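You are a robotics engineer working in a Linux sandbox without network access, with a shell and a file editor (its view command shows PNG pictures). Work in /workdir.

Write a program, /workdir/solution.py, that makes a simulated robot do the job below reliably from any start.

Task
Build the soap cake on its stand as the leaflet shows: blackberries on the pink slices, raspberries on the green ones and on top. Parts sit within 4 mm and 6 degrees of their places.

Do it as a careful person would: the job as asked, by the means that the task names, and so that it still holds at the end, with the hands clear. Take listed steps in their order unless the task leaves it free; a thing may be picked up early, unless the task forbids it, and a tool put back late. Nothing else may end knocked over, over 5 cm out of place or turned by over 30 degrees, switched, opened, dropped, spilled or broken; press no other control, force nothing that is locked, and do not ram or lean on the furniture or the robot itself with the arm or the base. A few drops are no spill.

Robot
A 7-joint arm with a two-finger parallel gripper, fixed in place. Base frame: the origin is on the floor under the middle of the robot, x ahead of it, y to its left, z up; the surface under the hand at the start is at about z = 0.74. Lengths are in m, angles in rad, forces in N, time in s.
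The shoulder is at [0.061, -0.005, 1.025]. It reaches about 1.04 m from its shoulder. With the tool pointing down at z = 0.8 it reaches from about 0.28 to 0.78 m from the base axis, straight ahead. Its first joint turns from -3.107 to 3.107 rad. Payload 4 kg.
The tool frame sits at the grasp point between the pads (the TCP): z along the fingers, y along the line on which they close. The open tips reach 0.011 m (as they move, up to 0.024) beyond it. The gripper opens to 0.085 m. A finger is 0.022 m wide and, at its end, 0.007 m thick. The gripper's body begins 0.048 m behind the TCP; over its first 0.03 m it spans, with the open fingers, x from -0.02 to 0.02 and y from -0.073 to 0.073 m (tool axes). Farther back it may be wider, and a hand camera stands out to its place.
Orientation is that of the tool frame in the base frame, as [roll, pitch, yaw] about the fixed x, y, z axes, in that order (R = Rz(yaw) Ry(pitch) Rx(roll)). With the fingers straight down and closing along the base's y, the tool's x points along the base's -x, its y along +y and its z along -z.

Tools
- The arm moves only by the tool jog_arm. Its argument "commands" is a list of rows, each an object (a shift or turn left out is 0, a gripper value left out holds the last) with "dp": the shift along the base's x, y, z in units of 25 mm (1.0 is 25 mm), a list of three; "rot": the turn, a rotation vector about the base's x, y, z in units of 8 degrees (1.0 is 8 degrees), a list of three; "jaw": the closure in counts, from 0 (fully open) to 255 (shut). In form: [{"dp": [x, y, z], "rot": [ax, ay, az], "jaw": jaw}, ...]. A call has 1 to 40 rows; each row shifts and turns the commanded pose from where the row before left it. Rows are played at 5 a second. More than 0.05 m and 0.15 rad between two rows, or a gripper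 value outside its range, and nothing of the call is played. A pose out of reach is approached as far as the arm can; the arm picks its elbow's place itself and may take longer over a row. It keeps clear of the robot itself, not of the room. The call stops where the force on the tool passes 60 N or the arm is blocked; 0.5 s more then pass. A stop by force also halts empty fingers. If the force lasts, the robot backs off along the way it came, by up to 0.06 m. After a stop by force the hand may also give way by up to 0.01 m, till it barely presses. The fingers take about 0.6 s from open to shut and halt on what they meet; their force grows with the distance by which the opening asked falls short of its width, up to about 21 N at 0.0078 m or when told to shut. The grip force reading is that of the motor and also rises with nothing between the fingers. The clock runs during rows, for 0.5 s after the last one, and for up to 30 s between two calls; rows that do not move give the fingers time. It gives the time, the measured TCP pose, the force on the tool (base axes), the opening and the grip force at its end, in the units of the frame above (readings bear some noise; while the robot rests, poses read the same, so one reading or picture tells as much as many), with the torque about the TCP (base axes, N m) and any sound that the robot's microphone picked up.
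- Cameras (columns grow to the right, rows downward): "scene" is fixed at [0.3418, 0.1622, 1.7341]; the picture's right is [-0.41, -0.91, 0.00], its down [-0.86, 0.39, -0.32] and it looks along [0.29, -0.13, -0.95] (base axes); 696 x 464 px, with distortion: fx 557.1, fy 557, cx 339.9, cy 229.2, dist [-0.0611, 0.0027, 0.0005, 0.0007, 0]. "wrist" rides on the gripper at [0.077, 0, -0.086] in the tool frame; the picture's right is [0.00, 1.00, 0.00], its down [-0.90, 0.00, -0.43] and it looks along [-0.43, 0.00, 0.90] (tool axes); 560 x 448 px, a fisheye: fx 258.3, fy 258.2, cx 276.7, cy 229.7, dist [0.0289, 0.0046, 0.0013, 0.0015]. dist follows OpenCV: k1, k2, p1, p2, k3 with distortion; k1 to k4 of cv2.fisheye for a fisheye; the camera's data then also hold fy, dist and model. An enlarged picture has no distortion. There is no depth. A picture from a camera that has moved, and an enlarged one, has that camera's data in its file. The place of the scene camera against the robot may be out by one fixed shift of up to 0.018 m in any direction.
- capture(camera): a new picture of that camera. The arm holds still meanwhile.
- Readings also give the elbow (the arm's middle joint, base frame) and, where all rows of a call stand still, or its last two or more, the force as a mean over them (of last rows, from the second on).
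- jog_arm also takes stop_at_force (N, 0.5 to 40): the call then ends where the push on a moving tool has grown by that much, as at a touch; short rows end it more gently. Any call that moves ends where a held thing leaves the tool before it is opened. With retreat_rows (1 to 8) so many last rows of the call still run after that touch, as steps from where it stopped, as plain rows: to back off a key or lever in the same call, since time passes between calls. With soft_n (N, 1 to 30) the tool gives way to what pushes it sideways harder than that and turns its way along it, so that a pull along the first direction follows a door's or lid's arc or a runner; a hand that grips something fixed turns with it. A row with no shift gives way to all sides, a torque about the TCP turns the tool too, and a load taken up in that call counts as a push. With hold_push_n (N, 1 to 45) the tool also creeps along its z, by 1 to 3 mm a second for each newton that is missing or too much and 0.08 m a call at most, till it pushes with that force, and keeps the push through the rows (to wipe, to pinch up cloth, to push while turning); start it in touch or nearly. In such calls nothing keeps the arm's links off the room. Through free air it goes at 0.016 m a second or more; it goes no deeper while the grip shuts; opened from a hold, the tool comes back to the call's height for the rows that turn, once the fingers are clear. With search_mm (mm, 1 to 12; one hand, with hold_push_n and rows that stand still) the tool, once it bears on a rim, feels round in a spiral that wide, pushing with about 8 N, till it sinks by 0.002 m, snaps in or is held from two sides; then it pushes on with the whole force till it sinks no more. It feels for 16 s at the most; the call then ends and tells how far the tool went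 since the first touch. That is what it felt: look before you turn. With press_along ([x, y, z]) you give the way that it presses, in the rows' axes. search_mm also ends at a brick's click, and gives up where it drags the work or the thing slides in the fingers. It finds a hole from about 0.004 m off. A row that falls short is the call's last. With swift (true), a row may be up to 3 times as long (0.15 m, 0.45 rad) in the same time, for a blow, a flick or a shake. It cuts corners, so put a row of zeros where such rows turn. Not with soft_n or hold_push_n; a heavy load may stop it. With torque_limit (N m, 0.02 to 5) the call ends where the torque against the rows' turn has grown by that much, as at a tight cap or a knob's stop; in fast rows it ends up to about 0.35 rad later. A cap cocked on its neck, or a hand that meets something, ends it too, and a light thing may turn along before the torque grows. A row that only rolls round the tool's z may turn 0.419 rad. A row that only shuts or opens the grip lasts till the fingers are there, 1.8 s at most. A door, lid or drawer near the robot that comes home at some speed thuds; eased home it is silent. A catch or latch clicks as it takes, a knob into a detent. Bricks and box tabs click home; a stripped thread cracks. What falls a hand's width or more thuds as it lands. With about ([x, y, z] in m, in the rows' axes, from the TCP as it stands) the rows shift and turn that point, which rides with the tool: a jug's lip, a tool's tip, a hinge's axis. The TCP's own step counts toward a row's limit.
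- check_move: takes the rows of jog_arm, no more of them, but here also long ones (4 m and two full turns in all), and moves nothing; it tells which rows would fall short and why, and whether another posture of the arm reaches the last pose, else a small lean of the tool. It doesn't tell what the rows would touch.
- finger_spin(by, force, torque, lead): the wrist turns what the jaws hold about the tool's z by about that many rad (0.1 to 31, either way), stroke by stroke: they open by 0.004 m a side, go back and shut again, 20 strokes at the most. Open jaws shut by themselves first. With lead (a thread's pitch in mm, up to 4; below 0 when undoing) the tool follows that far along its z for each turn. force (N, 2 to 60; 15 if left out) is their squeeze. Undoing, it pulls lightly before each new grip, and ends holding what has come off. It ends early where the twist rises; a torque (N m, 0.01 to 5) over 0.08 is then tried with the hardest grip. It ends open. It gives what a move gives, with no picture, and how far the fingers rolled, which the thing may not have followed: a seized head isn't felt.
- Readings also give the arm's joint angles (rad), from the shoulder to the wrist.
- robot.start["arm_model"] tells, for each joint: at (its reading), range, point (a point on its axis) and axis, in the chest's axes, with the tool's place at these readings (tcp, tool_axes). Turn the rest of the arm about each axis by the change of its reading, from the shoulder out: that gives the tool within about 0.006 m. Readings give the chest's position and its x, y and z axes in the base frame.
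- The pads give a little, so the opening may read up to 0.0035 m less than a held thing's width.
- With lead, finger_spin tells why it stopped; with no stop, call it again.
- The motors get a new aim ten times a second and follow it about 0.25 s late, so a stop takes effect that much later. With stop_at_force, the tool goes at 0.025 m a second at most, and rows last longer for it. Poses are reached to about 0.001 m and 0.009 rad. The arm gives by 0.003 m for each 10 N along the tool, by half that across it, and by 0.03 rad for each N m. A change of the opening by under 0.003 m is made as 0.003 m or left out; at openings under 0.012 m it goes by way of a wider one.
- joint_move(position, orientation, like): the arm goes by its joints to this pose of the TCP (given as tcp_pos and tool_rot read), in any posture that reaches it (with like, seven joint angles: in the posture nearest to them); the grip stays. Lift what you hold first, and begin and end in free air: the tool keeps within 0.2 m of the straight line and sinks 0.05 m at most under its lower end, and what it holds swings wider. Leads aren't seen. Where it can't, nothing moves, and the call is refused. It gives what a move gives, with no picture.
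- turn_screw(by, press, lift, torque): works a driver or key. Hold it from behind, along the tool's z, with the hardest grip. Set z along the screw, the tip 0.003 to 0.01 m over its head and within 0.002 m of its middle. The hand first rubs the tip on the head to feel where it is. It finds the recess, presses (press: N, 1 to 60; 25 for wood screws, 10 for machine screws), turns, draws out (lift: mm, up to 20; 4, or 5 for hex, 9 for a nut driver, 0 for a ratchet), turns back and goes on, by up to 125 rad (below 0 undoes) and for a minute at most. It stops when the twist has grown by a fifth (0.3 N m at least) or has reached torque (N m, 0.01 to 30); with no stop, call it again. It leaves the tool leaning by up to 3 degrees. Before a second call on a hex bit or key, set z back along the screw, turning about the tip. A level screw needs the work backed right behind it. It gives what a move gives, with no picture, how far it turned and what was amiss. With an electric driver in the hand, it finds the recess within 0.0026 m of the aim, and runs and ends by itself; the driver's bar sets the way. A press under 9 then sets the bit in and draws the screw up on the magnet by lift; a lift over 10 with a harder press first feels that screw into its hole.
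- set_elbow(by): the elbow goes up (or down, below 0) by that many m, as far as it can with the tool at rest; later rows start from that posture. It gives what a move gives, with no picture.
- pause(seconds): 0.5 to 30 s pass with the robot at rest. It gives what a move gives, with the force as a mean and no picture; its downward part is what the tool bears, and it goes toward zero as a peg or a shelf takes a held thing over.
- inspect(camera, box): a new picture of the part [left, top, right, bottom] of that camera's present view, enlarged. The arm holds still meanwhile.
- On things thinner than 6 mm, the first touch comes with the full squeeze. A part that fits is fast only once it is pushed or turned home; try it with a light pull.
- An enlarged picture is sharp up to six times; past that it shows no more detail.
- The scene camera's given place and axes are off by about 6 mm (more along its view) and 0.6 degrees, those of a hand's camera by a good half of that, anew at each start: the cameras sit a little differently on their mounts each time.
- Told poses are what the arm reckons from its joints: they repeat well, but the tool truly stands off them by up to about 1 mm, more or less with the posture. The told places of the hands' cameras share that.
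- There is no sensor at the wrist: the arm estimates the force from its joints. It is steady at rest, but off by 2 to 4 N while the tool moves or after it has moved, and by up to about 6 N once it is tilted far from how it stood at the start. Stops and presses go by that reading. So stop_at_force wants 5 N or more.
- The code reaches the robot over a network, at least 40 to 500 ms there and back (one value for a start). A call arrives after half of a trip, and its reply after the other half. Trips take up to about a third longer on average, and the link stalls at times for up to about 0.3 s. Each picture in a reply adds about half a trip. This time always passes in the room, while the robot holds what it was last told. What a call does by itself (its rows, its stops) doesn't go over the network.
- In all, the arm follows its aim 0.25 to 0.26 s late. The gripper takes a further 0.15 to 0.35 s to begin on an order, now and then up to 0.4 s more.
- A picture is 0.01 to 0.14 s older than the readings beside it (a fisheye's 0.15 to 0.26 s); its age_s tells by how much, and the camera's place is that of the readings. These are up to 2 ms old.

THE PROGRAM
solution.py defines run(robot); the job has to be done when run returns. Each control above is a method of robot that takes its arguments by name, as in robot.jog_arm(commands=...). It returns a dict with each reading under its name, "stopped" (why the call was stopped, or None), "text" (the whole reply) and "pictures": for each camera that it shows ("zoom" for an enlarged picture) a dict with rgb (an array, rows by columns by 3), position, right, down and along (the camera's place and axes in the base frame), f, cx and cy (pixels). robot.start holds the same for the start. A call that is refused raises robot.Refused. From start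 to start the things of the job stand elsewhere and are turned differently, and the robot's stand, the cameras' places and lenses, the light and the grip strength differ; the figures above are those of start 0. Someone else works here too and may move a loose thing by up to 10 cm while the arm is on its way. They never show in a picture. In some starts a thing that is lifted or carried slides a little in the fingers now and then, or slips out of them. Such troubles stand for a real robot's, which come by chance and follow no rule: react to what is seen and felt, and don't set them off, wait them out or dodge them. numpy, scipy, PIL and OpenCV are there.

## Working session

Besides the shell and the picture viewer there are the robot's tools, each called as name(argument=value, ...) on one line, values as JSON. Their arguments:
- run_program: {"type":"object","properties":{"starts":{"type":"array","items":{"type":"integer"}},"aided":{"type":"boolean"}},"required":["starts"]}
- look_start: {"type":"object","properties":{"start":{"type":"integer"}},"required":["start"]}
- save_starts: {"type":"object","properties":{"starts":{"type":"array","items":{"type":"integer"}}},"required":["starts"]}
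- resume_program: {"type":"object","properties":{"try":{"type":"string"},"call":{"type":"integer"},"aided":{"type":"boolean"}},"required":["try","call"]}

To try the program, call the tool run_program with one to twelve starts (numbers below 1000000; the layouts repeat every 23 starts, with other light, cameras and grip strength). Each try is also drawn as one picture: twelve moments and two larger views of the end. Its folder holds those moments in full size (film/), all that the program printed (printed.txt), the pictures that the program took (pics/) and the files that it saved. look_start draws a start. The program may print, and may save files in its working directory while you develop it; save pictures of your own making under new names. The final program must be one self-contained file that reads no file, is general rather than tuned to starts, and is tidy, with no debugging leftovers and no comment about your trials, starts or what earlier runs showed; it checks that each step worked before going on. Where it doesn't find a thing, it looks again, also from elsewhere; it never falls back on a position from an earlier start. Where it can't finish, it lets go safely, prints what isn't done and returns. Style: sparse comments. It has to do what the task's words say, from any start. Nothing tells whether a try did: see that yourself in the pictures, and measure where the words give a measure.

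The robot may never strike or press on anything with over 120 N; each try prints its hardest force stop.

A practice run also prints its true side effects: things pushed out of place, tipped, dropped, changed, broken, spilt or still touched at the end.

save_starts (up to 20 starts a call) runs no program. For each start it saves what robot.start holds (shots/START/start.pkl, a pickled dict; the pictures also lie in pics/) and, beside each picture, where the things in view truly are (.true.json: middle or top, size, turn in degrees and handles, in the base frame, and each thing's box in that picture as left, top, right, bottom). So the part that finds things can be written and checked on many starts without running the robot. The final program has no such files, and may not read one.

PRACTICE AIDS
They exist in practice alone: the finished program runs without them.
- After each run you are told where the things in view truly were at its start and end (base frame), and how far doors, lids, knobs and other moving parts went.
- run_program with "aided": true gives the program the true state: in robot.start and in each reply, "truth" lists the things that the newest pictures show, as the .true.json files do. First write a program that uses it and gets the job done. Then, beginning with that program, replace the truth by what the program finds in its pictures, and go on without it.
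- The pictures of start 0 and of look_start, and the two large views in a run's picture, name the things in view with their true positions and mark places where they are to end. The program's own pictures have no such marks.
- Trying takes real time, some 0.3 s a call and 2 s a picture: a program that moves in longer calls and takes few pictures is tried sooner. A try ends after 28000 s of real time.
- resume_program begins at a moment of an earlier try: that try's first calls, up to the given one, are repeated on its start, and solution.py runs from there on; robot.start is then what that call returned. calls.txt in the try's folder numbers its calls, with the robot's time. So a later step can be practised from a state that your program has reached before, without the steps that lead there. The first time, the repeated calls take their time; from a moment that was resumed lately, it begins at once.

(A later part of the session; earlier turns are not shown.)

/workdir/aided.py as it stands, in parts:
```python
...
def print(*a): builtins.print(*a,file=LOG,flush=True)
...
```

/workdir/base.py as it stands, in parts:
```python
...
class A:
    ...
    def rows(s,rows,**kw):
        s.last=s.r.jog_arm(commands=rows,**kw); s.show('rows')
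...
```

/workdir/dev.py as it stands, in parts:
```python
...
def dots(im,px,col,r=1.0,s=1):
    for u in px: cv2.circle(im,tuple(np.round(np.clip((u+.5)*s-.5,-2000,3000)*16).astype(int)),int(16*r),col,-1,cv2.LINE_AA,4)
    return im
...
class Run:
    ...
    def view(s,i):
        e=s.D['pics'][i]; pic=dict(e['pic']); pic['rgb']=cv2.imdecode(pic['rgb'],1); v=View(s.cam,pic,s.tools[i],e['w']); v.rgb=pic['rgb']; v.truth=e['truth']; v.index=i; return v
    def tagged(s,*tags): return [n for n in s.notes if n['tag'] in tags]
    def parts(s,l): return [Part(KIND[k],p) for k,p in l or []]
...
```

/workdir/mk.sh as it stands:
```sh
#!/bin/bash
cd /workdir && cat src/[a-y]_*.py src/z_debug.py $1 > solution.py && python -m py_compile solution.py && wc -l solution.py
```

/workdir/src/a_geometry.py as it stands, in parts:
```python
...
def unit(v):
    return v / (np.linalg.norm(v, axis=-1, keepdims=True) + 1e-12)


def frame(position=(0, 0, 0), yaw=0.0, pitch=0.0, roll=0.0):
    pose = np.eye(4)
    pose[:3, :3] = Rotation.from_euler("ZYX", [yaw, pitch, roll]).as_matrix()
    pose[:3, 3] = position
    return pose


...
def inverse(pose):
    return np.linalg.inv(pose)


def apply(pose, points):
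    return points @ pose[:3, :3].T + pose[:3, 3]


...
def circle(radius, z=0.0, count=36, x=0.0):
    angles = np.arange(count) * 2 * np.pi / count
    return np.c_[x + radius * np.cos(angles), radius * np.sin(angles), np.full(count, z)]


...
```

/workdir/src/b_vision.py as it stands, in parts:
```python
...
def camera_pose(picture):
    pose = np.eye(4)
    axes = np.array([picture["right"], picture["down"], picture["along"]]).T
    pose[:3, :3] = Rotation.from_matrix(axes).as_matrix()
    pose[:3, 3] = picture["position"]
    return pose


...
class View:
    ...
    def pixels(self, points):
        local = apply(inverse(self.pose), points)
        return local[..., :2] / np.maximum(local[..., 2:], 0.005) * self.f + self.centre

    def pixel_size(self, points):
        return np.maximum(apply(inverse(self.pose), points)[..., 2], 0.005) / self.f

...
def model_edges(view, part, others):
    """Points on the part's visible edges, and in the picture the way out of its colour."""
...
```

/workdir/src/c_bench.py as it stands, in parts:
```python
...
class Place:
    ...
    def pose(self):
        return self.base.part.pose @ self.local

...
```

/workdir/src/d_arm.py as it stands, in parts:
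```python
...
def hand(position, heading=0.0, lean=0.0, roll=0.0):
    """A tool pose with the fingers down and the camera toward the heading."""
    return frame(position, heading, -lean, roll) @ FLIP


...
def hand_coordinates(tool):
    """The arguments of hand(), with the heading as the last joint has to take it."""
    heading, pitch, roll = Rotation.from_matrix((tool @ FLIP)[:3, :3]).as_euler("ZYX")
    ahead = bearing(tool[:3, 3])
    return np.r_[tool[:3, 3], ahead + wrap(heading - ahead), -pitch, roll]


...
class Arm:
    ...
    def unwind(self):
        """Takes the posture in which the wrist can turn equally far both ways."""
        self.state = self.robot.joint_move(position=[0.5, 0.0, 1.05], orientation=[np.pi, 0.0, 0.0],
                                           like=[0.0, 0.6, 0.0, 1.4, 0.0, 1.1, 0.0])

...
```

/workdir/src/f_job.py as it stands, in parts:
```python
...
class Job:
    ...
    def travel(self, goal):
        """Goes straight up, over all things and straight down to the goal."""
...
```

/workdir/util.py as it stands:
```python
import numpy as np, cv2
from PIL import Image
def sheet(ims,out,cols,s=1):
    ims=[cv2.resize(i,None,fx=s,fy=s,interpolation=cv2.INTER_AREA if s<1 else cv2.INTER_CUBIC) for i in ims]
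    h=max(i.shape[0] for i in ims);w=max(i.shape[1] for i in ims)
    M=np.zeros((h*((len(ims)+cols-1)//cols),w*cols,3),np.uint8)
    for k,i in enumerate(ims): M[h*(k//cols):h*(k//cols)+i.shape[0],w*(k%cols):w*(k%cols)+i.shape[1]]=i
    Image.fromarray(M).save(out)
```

```bash
cd /workdir && cat > calls.py <<'EOF'
from dev import *
R=Run(sys.argv[1]); a,b=int(sys.argv[2]),int(sys.argv[3])
for n in R.notes:
    if not a<=n['call']<=b: continue
    if n['tag']=='call':
        r=n['reply']; T=frame(r['tcp_pos'],*r['tool_rot'][::-1]); kw=n['kw']; rows=kw.get('commands',[])
        print(n['call'],n['name'][:5],len(rows),kw.get('stop_at_force',''),rows[0] if rows and 'jaw' in rows[0] else '',T[:3,3]*1000,np.degrees(hand_coordinates(T)[3:]).round().astype(int),'w',round(r['grip_width']*1000,1),'el',(np.array(r['elbow'])*1000).astype(int),r['force'],(r['stopped'] or '')[:40])
    else: print('   ',n['tag'],n['view'])
EOF
python calls.py 016_start5 44 50 | cut -c1-220; python calls.py 016_start5 59 66; python calls.py 016_start5 125 128; python - <<'EOF'
from dev import *
for run in ['012_start1','012_start2','012_start3','012_start4','016_start0','016_start5']:
    R=Run(run); E=np.array([n['reply']['elbow'] for n in R.notes if n['tag']=='call'])
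    print(run,(E.min(0)*1000).astype(int),(E.max(0)*1000).astype(int))
print([k for k in R.notes[0]['reply']])
EOF
```

```text
44 jog_a 4   [ 444.6 -360.   804.6] [  0 -32   0] w 28.5 el [ 348 -246 1208] [0.7, -0.6, -2.0] 
    aside None
    truth None
46 jog_a 2  {'jaw': 0} [ 444.6 -360.   804.4] [  0 -32   0] w 85.3 el [ 349 -246 1207] [1.0, -0.7, -2.0] 
47 jog_a 11   [ 430.5 -317.8  823.9] [ 52 -15   0] w 85.3 el [ 242 -227 1329] [0.6, 0.3, 0.1] 
48 set_e 0   [ 430.2 -319.1  823.5] [ 52 -15   0] w 85.3 el [ 270 -174 1345] [-1.6, 1.3, 0.2] 
49 jog_a 11   [ 430.5 -278.8  828.4] [92 -4  0] w 85.3 el [ 213 -204 1360] [-1.0, -0.2, 0.3] stopped in row 8: the arm was blocked (u
    surprise None
50 jog_a 2  {'jaw': 159} [ 430.5 -278.8  828.7] [92 -4  0] w 31.5 el [ 213 -204 1360] [-1.0, -0.1, 0.4] 
59 jog_a 2  {'jaw': 255} [ 712.3 -158.4  773.8] [-81  34   0] w 19.5 el [ 432  150 1153] [-1.0, 0.6, 1.9] 
    gripped None
60 set_e 0   [ 712.  -158.7  773.9] [-81  34   0] w 19.5 el [ 432   62 1209] [1.2, -0.1, 2.2] 
61 jog_a 14   [ 598.4 -237.9  873.9] [-123   -1    0] w 19.2 el [ 345 -105 1315] [-0.3, -0.2, -0.9] 
62 jog_a 12   [ 495.3 -306.9  849.8] [-160  -31    0] w 19.2 el [ 206 -214 1356] [-2.5, 0.3, 0.6] stopped in row 12: the arm was blocked (
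    surprise None
63 jog_a 8   [ 498.8 -307.5  846.8] [-160  -32    1] w 19.2 el [ 210 -215 1353] [2.9, 2.6, -3.4] 
    held 18
65 jog_a 16 7  [ 501.7 -307.5  844.5] [-158  -32    2] w 19.2 el [ 211 -217 1351] [-2.2, -3.7, -1.7] stopped in row 3: the arm was blocked (u
66 jog_a 2  {'jaw': 171} [ 501.7 -308.2  847. ] [-158  -32    2] w 28.0 el [ 211 -214 1353] [1.4, -1.2, -0.2] 
125 set_e 0   [ 513.5 -286.1  855.2] [-160   24   80] w 85.3 el [ 412  184 1163] [-0.7, 1.0, 1.2] 
126 jog_a 12   [ 467.2 -297.4  911.6] [-169   11   35] w 85.3 el [ 282  -12 1381] [-0.4, 0.6, 0.5] 
127 jog_a 11   [ 441.1 -306.3  844.4] [-176   -1    2] w 85.3 el [ 215 -205 1357] [-1.1, 0.1, -1.2] stopped in row 11: the arm was blocked (
    surprise None
012_start1 [  69 -152 1206] [ 432  198 1445]
012_start2 [  64 -235 1191] [ 446  216 1446]
012_start3 [  79 -151 1137] [ 433  254 1445]
012_start4 [  35 -207 1181] [ 438  211 1445]
016_start0 [  79 -149 1144] [ 430  272 1444]
016_start5 [  78 -270  927] [ 443  305 1445]
['stopped', 'time_s', 'tcp_pos', 'tool_rot', 'force', 'wrist_torque', 'grip_width', 'gripper_force', 'joint angles', 'elbow', 'chest position', 'chest axes']
```

View /workdir/start0/pics/000_scene.png

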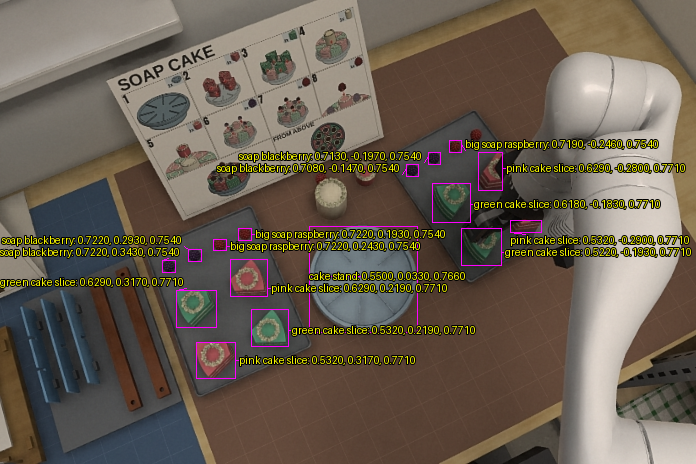

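```bash
cd /workdir && cat util.py; ls shots/5 shots/5/pics; python - <<'EOF'
import pickle,cv2,numpy as np
from util import sheet
ims=[]
for s in range(12):
    d=pickle.load(open(f'shots/{s}/start.pkl','rb')); p=d['pictures']['scene']
    im=np.clip(255*(p['rgb']/255.)**0.7,0,255).astype(np.uint8); im=cv2.resize(im,(464,309),interpolation=cv2.INTER_AREA); cv2.putText(im,str(s),(5,25),0,0.8,(255,255,0),2); ims.append(im)
    print(s,np.round(p['position'],2),np.round(d['tcp_pos'],2),np.round(d['elbow'],2))
cv2.imwrite('tmp/scenes.png',np.vstack([np.hstack(ims[k:k+3]) for k in range(0,12,3)])[...,::-1])
EOF
```

```text
import numpy as np, cv2
from PIL import Image
def sheet(ims,out,cols,s=1):
    ims=[cv2.resize(i,None,fx=s,fy=s,interpolation=cv2.INTER_AREA if s<1 else cv2.INTER_CUBIC) for i in ims]
    h=max(i.shape[0] for i in ims);w=max(i.shape[1] for i in ims)
    M=np.zeros((h*((len(ims)+cols-1)//cols),w*cols,3),np.uint8)
    for k,i in enumerate(ims): M[h*(k//cols):h*(k//cols)+i.shape[0],w*(k%cols):w*(k%cols)+i.shape[1]]=i
    Image.fromarray(M).save(out)
shots/5:
pics
start.pkl

shots/5/pics:
000_scene.json
000_scene.png
000_scene.true.json
000_wrist.json
000_wrist.png
000_wrist.true.json
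0 [0.34 0.16 1.73] [ 0.49 -0.15  1.02] [0.24 0.02 1.41]
1 [0.39 0.09 1.76] [ 0.34 -0.31  1.05] [ 0.13 -0.09  1.43]
2 [ 0.41 -0.12  1.73] [0.49 0.18 1.02] [ 0.25 -0.02  1.4 ]
3 [0.35 0.11 1.79] [ 0.47 -0.28  1.05] [ 0.24 -0.06  1.4 ]
4 [0.19 0.67 1.35] [ 0.51 -0.13  1.06] [0.24 0.03 1.4 ]
5 [0.38 0.11 1.76] [ 0.39 -0.24  1.11] [ 0.15 -0.04  1.43]
6 [0.33 0.04 1.72] [0.42 0.05 1.08] [ 0.18 -0.15  1.4 ]
7 [ 0.33 -0.11  1.75] [0.48 0.25 1.01] [0.26 0.05 1.39]
8 [ 0.32 -0.06  1.73] [0.41 0.3  1.04] [0.18 0.09 1.42]
9 [ 0.35 -0.05  1.74] [ 0.36 -0.33  1.04] [ 0.15 -0.1   1.42]
10 [ 0.29 -0.01  1.74] [ 0.44 -0.32  1.05] [ 0.22 -0.1   1.4 ]
11 [0.34 0.11 1.73] [0.35 0.29 1.06] [0.14 0.07 1.43]
```

View /workdir/tmp/scenes.png

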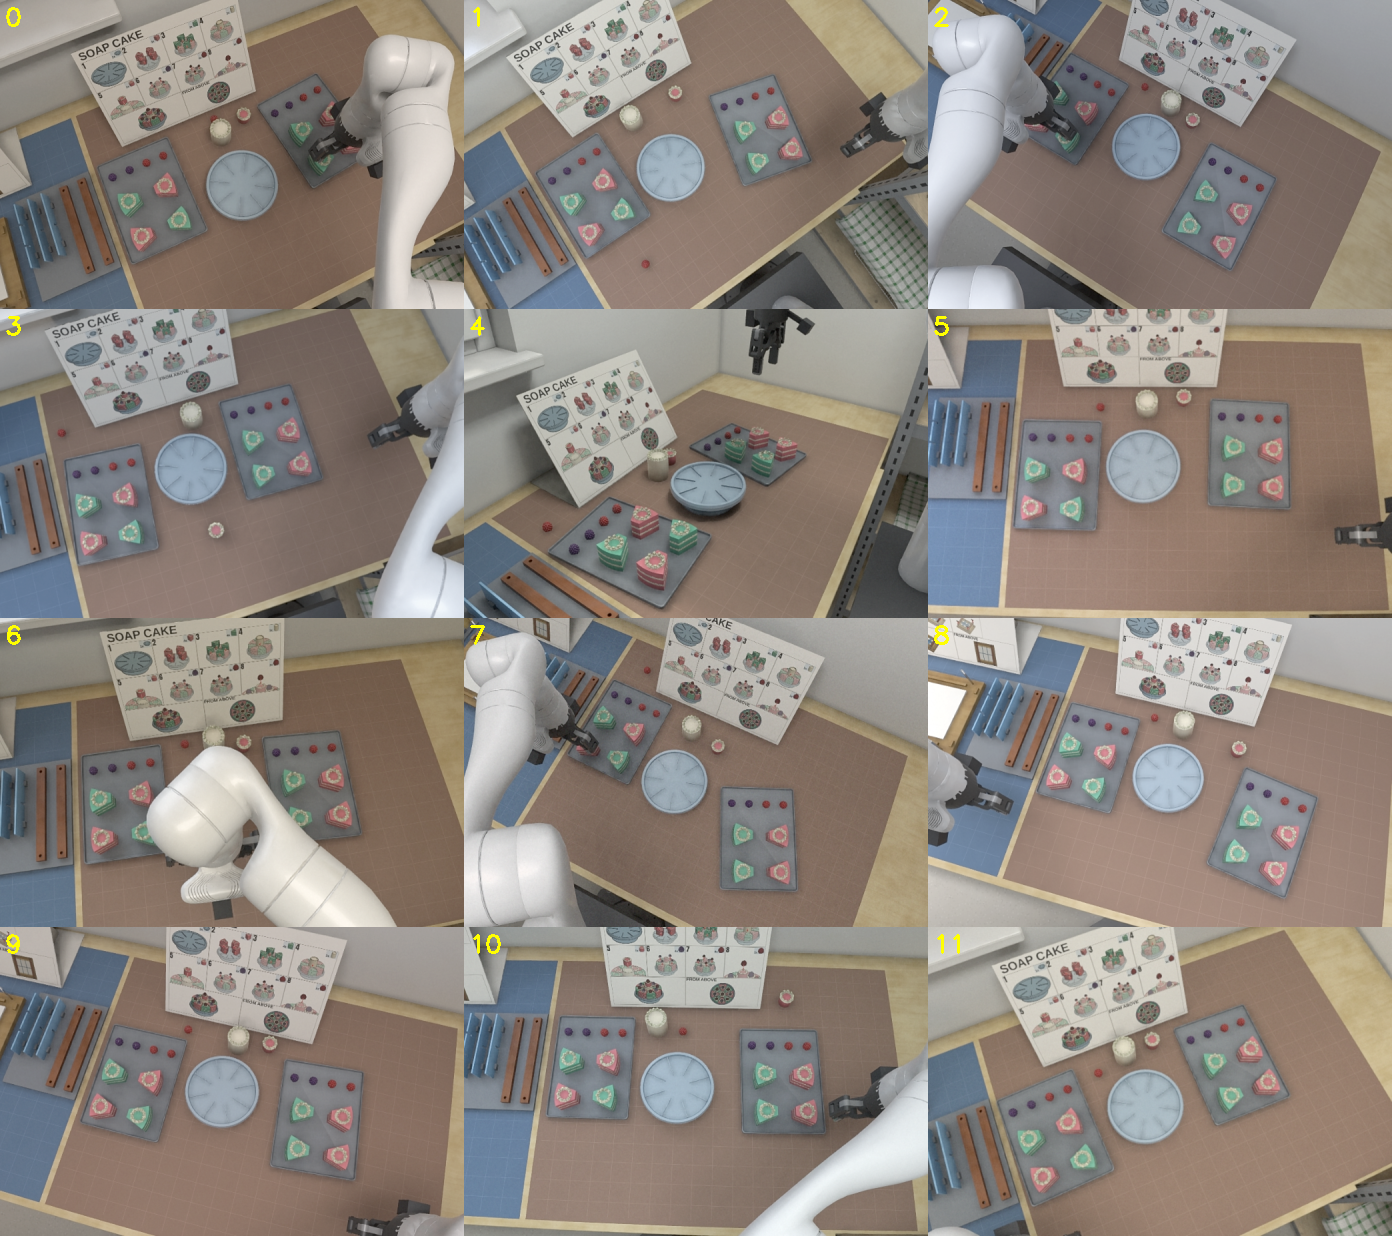

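```bash
cd /workdir && cat > x3.py <<'EOF'

def _run(robot):
    job = Job(robot)
    job.arm.unwind()
    out = []
    for y in (-0.12, 0.0, 0.14):
        job.travel(hand((0.42, y, 1.08), 0, -0.6))
        out.append(robot.capture(camera="wrist")["pictures"]["wrist"])
    pickle.dump(out, open("back.pkl", "wb"))
EOF
./mk.sh x3.py
```

```text
1803 solution.py
```

run_program(starts=[5], aided=true)

```text
start 5: the program ran to its end; ended at 16 s after 7 calls; force stops 0; side effects: none; picture: runs/017_start5/film.png
truly, at the start (base frame, m): cake stand middle [0.573, 0.144, 0.766], turned -88.0 degrees; pink cake slice middle [0.465, 0.417, 0.771], turned 89.0 degrees; soap blackberry middle [0.655, 0.441, 0.754], turned -91.0 degrees; green cake slice middle [0.562, 0.416, 0.771], turned 89.0 degrees; big soap raspberry middle [0.653, 0.341, 0.754], turned -91.0 degrees; pink cake slice middle [0.522, -0.179, 0.771], turned -92.0 degrees; soap blackberry middle [0.654, 0.391, 0.754], turned -91.0 degrees; green cake slice middle [0.623, -0.085, 0.771], turned 88.0 degrees; big soap raspberry middle [0.653, 0.291, 0.754], turned -91.0 degrees; pink cake slice middle [0.619, -0.183, 0.771], turned -92.0 degrees; soap blackberry middle [0.717, -0.063, 0.754], turned -92.0 degrees; green cake slice middle [0.526, -0.081, 0.771], turned 88.0 degrees; big soap raspberry middle [0.713, -0.163, 0.754], turned -92.0 degrees; pink cake slice middle [0.56, 0.319, 0.771], turned -91.0 degrees; soap blackberry middle [0.715, -0.113, 0.754], turned -92.0 degrees; green cake slice middle [0.463, 0.32, 0.771], turned -91.0 degrees
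truly, at the end (base frame, m): cake stand middle [0.573, 0.144, 0.766], turned -88.0 degrees; pink cake slice middle [0.465, 0.417, 0.771], turned 89.0 degrees; soap blackberry middle [0.655, 0.441, 0.754], turned -91.0 degrees; green cake slice middle [0.562, 0.416, 0.771], turned 89.0 degrees; big soap raspberry middle [0.653, 0.341, 0.754], turned -91.0 degrees; pink cake slice middle [0.522, -0.179, 0.771], turned -92.0 degrees; soap blackberry middle [0.654, 0.391, 0.754], turned -91.0 degrees; green cake slice middle [0.623, -0.085, 0.771], turned 88.0 degrees; big soap raspberry middle [0.653, 0.291, 0.754], turned -91.0 degrees; pink cake slice middle [0.619, -0.183, 0.771], turned -92.0 degrees; soap blackberry middle [0.717, -0.063, 0.754], turned -92.0 degrees; green cake slice middle [0.526, -0.081, 0.771], turned 88.0 degrees; big soap raspberry middle [0.713, -0.163, 0.754], turned -92.0 degrees; pink cake slice middle [0.56, 0.319, 0.771], turned -91.0 degrees; soap blackberry middle [0.715, -0.113, 0.754], turned -92.0 degrees; green cake slice middle [0.463, 0.32, 0.771], turned -91.0 degrees
```

```bash
cd /workdir && cat runs/017_start5/log.txt; cat > t22.py <<'EOF'
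from dev import *
P=pickle.load(open('runs/017_start5/back.pkl','rb'))
ims=[]
for p in P:
    T=camera_pose(p); az=np.radians(np.arange(-80,80,0.125)); el=np.radians(np.arange(12,-35,-0.125))
    A,E=np.meshgrid(az,el); d=np.stack([-np.cos(A)*np.cos(E),np.sin(A)*np.cos(E),np.sin(E)],-1)@T[:3,:3]
    th=np.arccos(d[...,2:]); k=p['dist']; px=unit(d[...,:2])*th*(1+k[0]*th**2+k[1]*th**4+k[2]*th**6+k[3]*th**8)*p['f']+[p['cx'],p['cy']]
    im=cv2.remap(p['rgb'],px[...,0].astype('f4'),px[...,1].astype('f4'),cv2.INTER_CUBIC); im=(255*(im/255.)**0.6).astype('u1')
    for a in range(-70,80,10): cv2.line(im,((a+80)*8,0),((a+80)*8,12),(255,255,0)); cv2.putText(im,str(a),((a+80)*8-12,28),0,0.45,(255,255,0))
    print(np.round(p['position'],3).tolist()); ims.append(im)
sheet(ims,'tmp/back.png',1)
EOF
python t22.py
```

```text
calls 7 pics 0 cpu 0 sim 16.0
[0.532, -0.119, 1.108]
[0.531, -0.001, 1.108]
[0.532, 0.14, 1.107]
```

View /workdir/tmp/back.png

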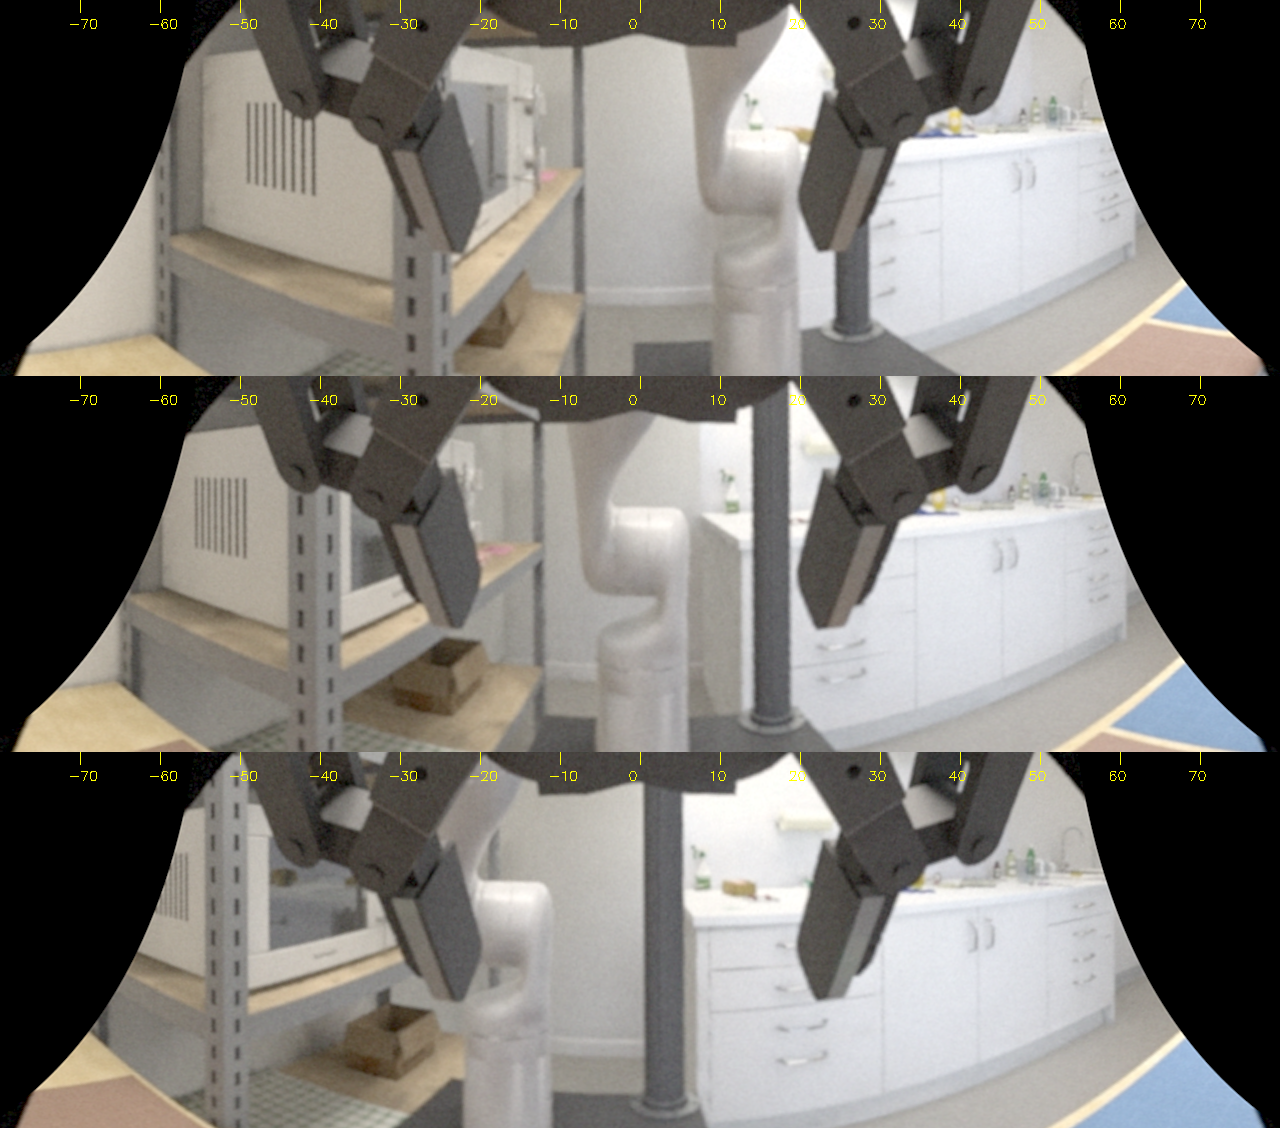

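```bash
cd /workdir && cat > t23.py <<'EOF'
from dev import *
G=np.stack(np.mgrid[0.1:1.1:0.004,-0.9:0.8:0.004,0.74:0.75:1],-1)[:,:,0]
ims=[]
for s in range(12):
    d=pickle.load(open(f'shots/{s}/start.pkl','rb')); p=d['pictures']['scene']; T=camera_pose(p)
    L=apply(inverse(T),G); u=L[...,:2]/L[...,2:]; r2=(u**2).sum(-1,keepdims=True); k=p.get('dist',[0,0])
    px=u*(1+k[0]*r2+k[1]*r2**2)*p['f']+[p['cx'],p['cy']]; px[(r2[...,0]>1)]=-9
    im=cv2.remap(p['rgb'],px[...,0].astype('f4'),px[...,1].astype('f4'),cv2.INTER_LINEAR)[::-1,::-1].copy()
    for x in (0.2,0.3): cv2.line(im,(0,int((1.1-x)/0.004)),(500,int((1.1-x)/0.004)),(0,255,255))
    for y in (0.5,0.4,-0.6): cv2.line(im,(int((0.8-y)/0.004),0),(int((0.8-y)/0.004),300),(255,255,0))
    cv2.putText(im,str(s),(5,25),0,0.8,(255,255,0),2); ims.append(im)
sheet(ims,'tmp/plans.png',3)
EOF
python t23.py
```

```text
(no output)
```

View /workdir/tmp/plans.png

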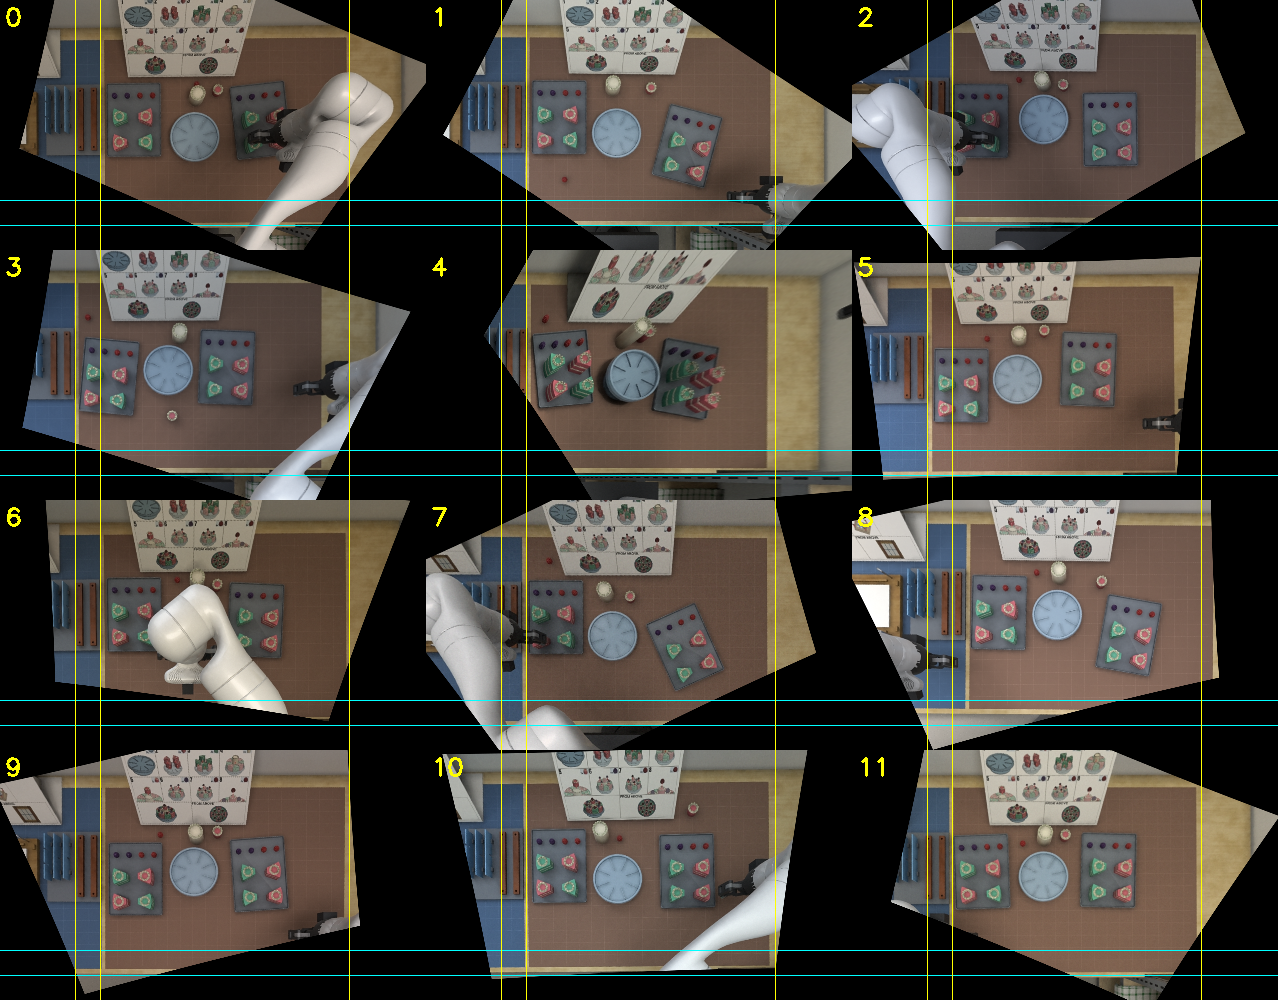

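```bash
cd /workdir && python calls.py 016_start0 60 76 | cut -c1-150; python calls.py 016_start5 106 123 | cut -c1-150; cat > t24.py <<'EOF'
from dev import *
R=Run(sys.argv[1]); ims=[]
for n in R.tagged('foot'):
    if n['view'] not in [int(a) for a in sys.argv[2:]]: continue
    p=R.parts(n['parts'])[0]
    def crop(v,p):
        c=v.pixels(p.middle); r=0.02/v.pixel_size(p.middle); M=np.array([[128/r,0,128-c[0]*128/r],[0,128/r,128-c[1]*128/r]])
        im=cv2.warpAffine(v.rgb,M,(256,256),flags=cv2.INTER_CUBIC); im=(255*(im/255.)**0.6).astype('u1')
        f=apply(p.pose,circle(0.0075,count=24)); dots(im,v.pixels(f)@M[:,:2].T+M[:,2],(0,255,0) if -p.pose[:3,2]@(v.eye-p.middle)>0 else (0,80,255))
        dots(im,v.pixels(model_edges(v,p,[])[0][::3])@M[:,:2].T+M[:,2],(255,255,0)); return im
    for k in range(5): ims.append(crop(R.view(n['view']+k),p))
    S=[m for m in R.tagged('sight') if m['view']>n['view'] and m['view']<n['view']+8]
    for m in S: ims.append(crop(R.view(m['view']),R.parts(m['parts'])[0]))
    ims+=[ims[-1]*0]*(-len(ims)%4)
sheet(ims,'tmp/foot.png',4)
EOF
python t24.py 016_start0 15; cp tmp/foot.png tmp/foot0.png; python t24.py 016_start5 26; python -c "
import cv2,numpy as np; cv2.imwrite('tmp/foot.png',np.vstack([cv2.imread('tmp/foot0.png'),cv2.imread('tmp/foot.png')]))"
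```

```text
60 jog_a 15   [379.  246.6 821.1] [-99   0   0] w 85.3 el [ 175  215 1367] [-1.7, -0.6, 0.3] 
    foot 15
62 jog_a 2  {'jaw': 159} [379.  246.6 821. ] [-99   0   0] w 31.9 el [ 175  215 1367] [-1.7, -0.5, 0.1] 
63 set_e 0   [379.4 246.5 820.8] [-99   0   0] w 31.9 el [ 219  150 1384] [-0.5, -1.1, -0.9] 
64 jog_a 14   [379.2 275.4 834.4] [-18 -10   0] w 31.9 el [ 290   90 1365] [-2.0, -0.4, 0.7] 
65 set_e 0   [379.  275.7 834.6] [-18 -10   0] w 31.9 el [ 268  119 1370] [0.1, 0.3, 2.3] 
66 jog_a 14   [379.5 309.1 836.6] [ 77 -21   0] w 31.9 el [ 306  184 1312] [-0.9, -0.9, 0.8] 
67 set_e 0   [379.3 308.6 836.4] [ 77 -21   0] w 31.9 el [ 291  195 1318] [-1.4, -1.7, 0.4] 
68 jog_a 13   [379.7 332.7 841.8] [144 -29   0] w 31.9 el [ 240  208 1343] [-2.0, -2.1, -1.4] 
    sight 20
70 jog_a 9 7  [377.8 332.3 806.1] [144 -29   0] w 31.9 el [ 247  228 1325] [-1.7, -1.1, -2.1] 
    sight 21
72 jog_a 8 7  [377.2 334.8 771.5] [144 -29   0] w 31.9 el [ 255  247 1304] [-1.8, -1.1, -0.6] 
    sight 22
74 jog_a 2  {'jaw': 255} [376.4 336.8 775.2] [144 -29   0] w 0.0 el [ 254  245 1305] [-4.4, -0.6, 7.2] 
    bad grip None
75 jog_a 2  {'jaw': 159} [376.3 336.7 775.3] [144 -29   0] w 31.9 el [ 253  245 1306] [-2.3, -2.1, -0.4] 
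76 jog_a 3   [377.5 333.7 837.8] [144 -29   0] w 31.9 el [ 239  210 1341] [-1.4, -0.4, -0.9] 
    surprise None
    foot 26
107 jog_a 2  {'jaw': 159} [ 424.  -210.6  821.1] [107   0   0] w 32.0 el [ 208 -206 1360] [0.0, 2.5, -0.2] 
108 set_e 0   [ 424.  -210.6  821. ] [107   0   0] w 32.0 el [ 231 -161 1374] [-0.1, 1.3, -1.3] 
109 jog_a 14   [ 436.8 -249.6  894.8] [30 -7  0] w 32.0 el [ 250 -103 1386] [0.1, 0.2, -0.1] 
110 jog_a 14   [ 449.4 -287.2  837.8] [-40 -14   0] w 32.0 el [ 331 -144 1313] [1.4, 1.4, -0.5] 
    sight 31
112 jog_a 9 7  [ 451.9 -288.8  802.8] [-40 -14   0] w 32.0 el [ 344 -151 1296] [-0.4, 1.5, -0.4] 
    sight 32
114 jog_a 8 7  [ 452.  -289.5  767.5] [-40 -14   0] w 32.0 el [ 355 -161 1276] [1.0, 1.2, -1.7] 
    sight 33
116 jog_a 2  {'jaw': 255} [ 452.1 -289.6  767.8] [-40 -14   0] w 19.2 el [ 355 -161 1276] [1.2, 1.4, -1.8] 
    gripped None
117 jog_a 20   [ 484.4 -287.7  900.2] [-102    6   41] w 19.2 el [ 195 -107 1409] [-0.1, 1.0, 1.6] 
118 jog_a 19   [ 513.3 -286.6  825.8] [-160   25   80] w 19.2 el [339 302 935] [-0.4, 1.0, 0.6] 
    held 34
120 jog_a 8 7  [ 513.1 -285.6  815.9] [-160   24   80] w 19.2 el [337 302 929] [-2.6, 0.9, 0.8] stopped in row 5: the force on the tool 
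121 jog_a 2  {'jaw': 171} [ 513.1 -285.6  816.1] [-160   24   80] w 28.0 el [336 301 927] [-2.8, 1.7, 0.2] 
122 jog_a 4   [ 513.  -285.4  855.2] [-160   24   80] w 28.0 el [343 305 960] [1.7, -0.4, -0.3] 
    aside None
    truth None
```

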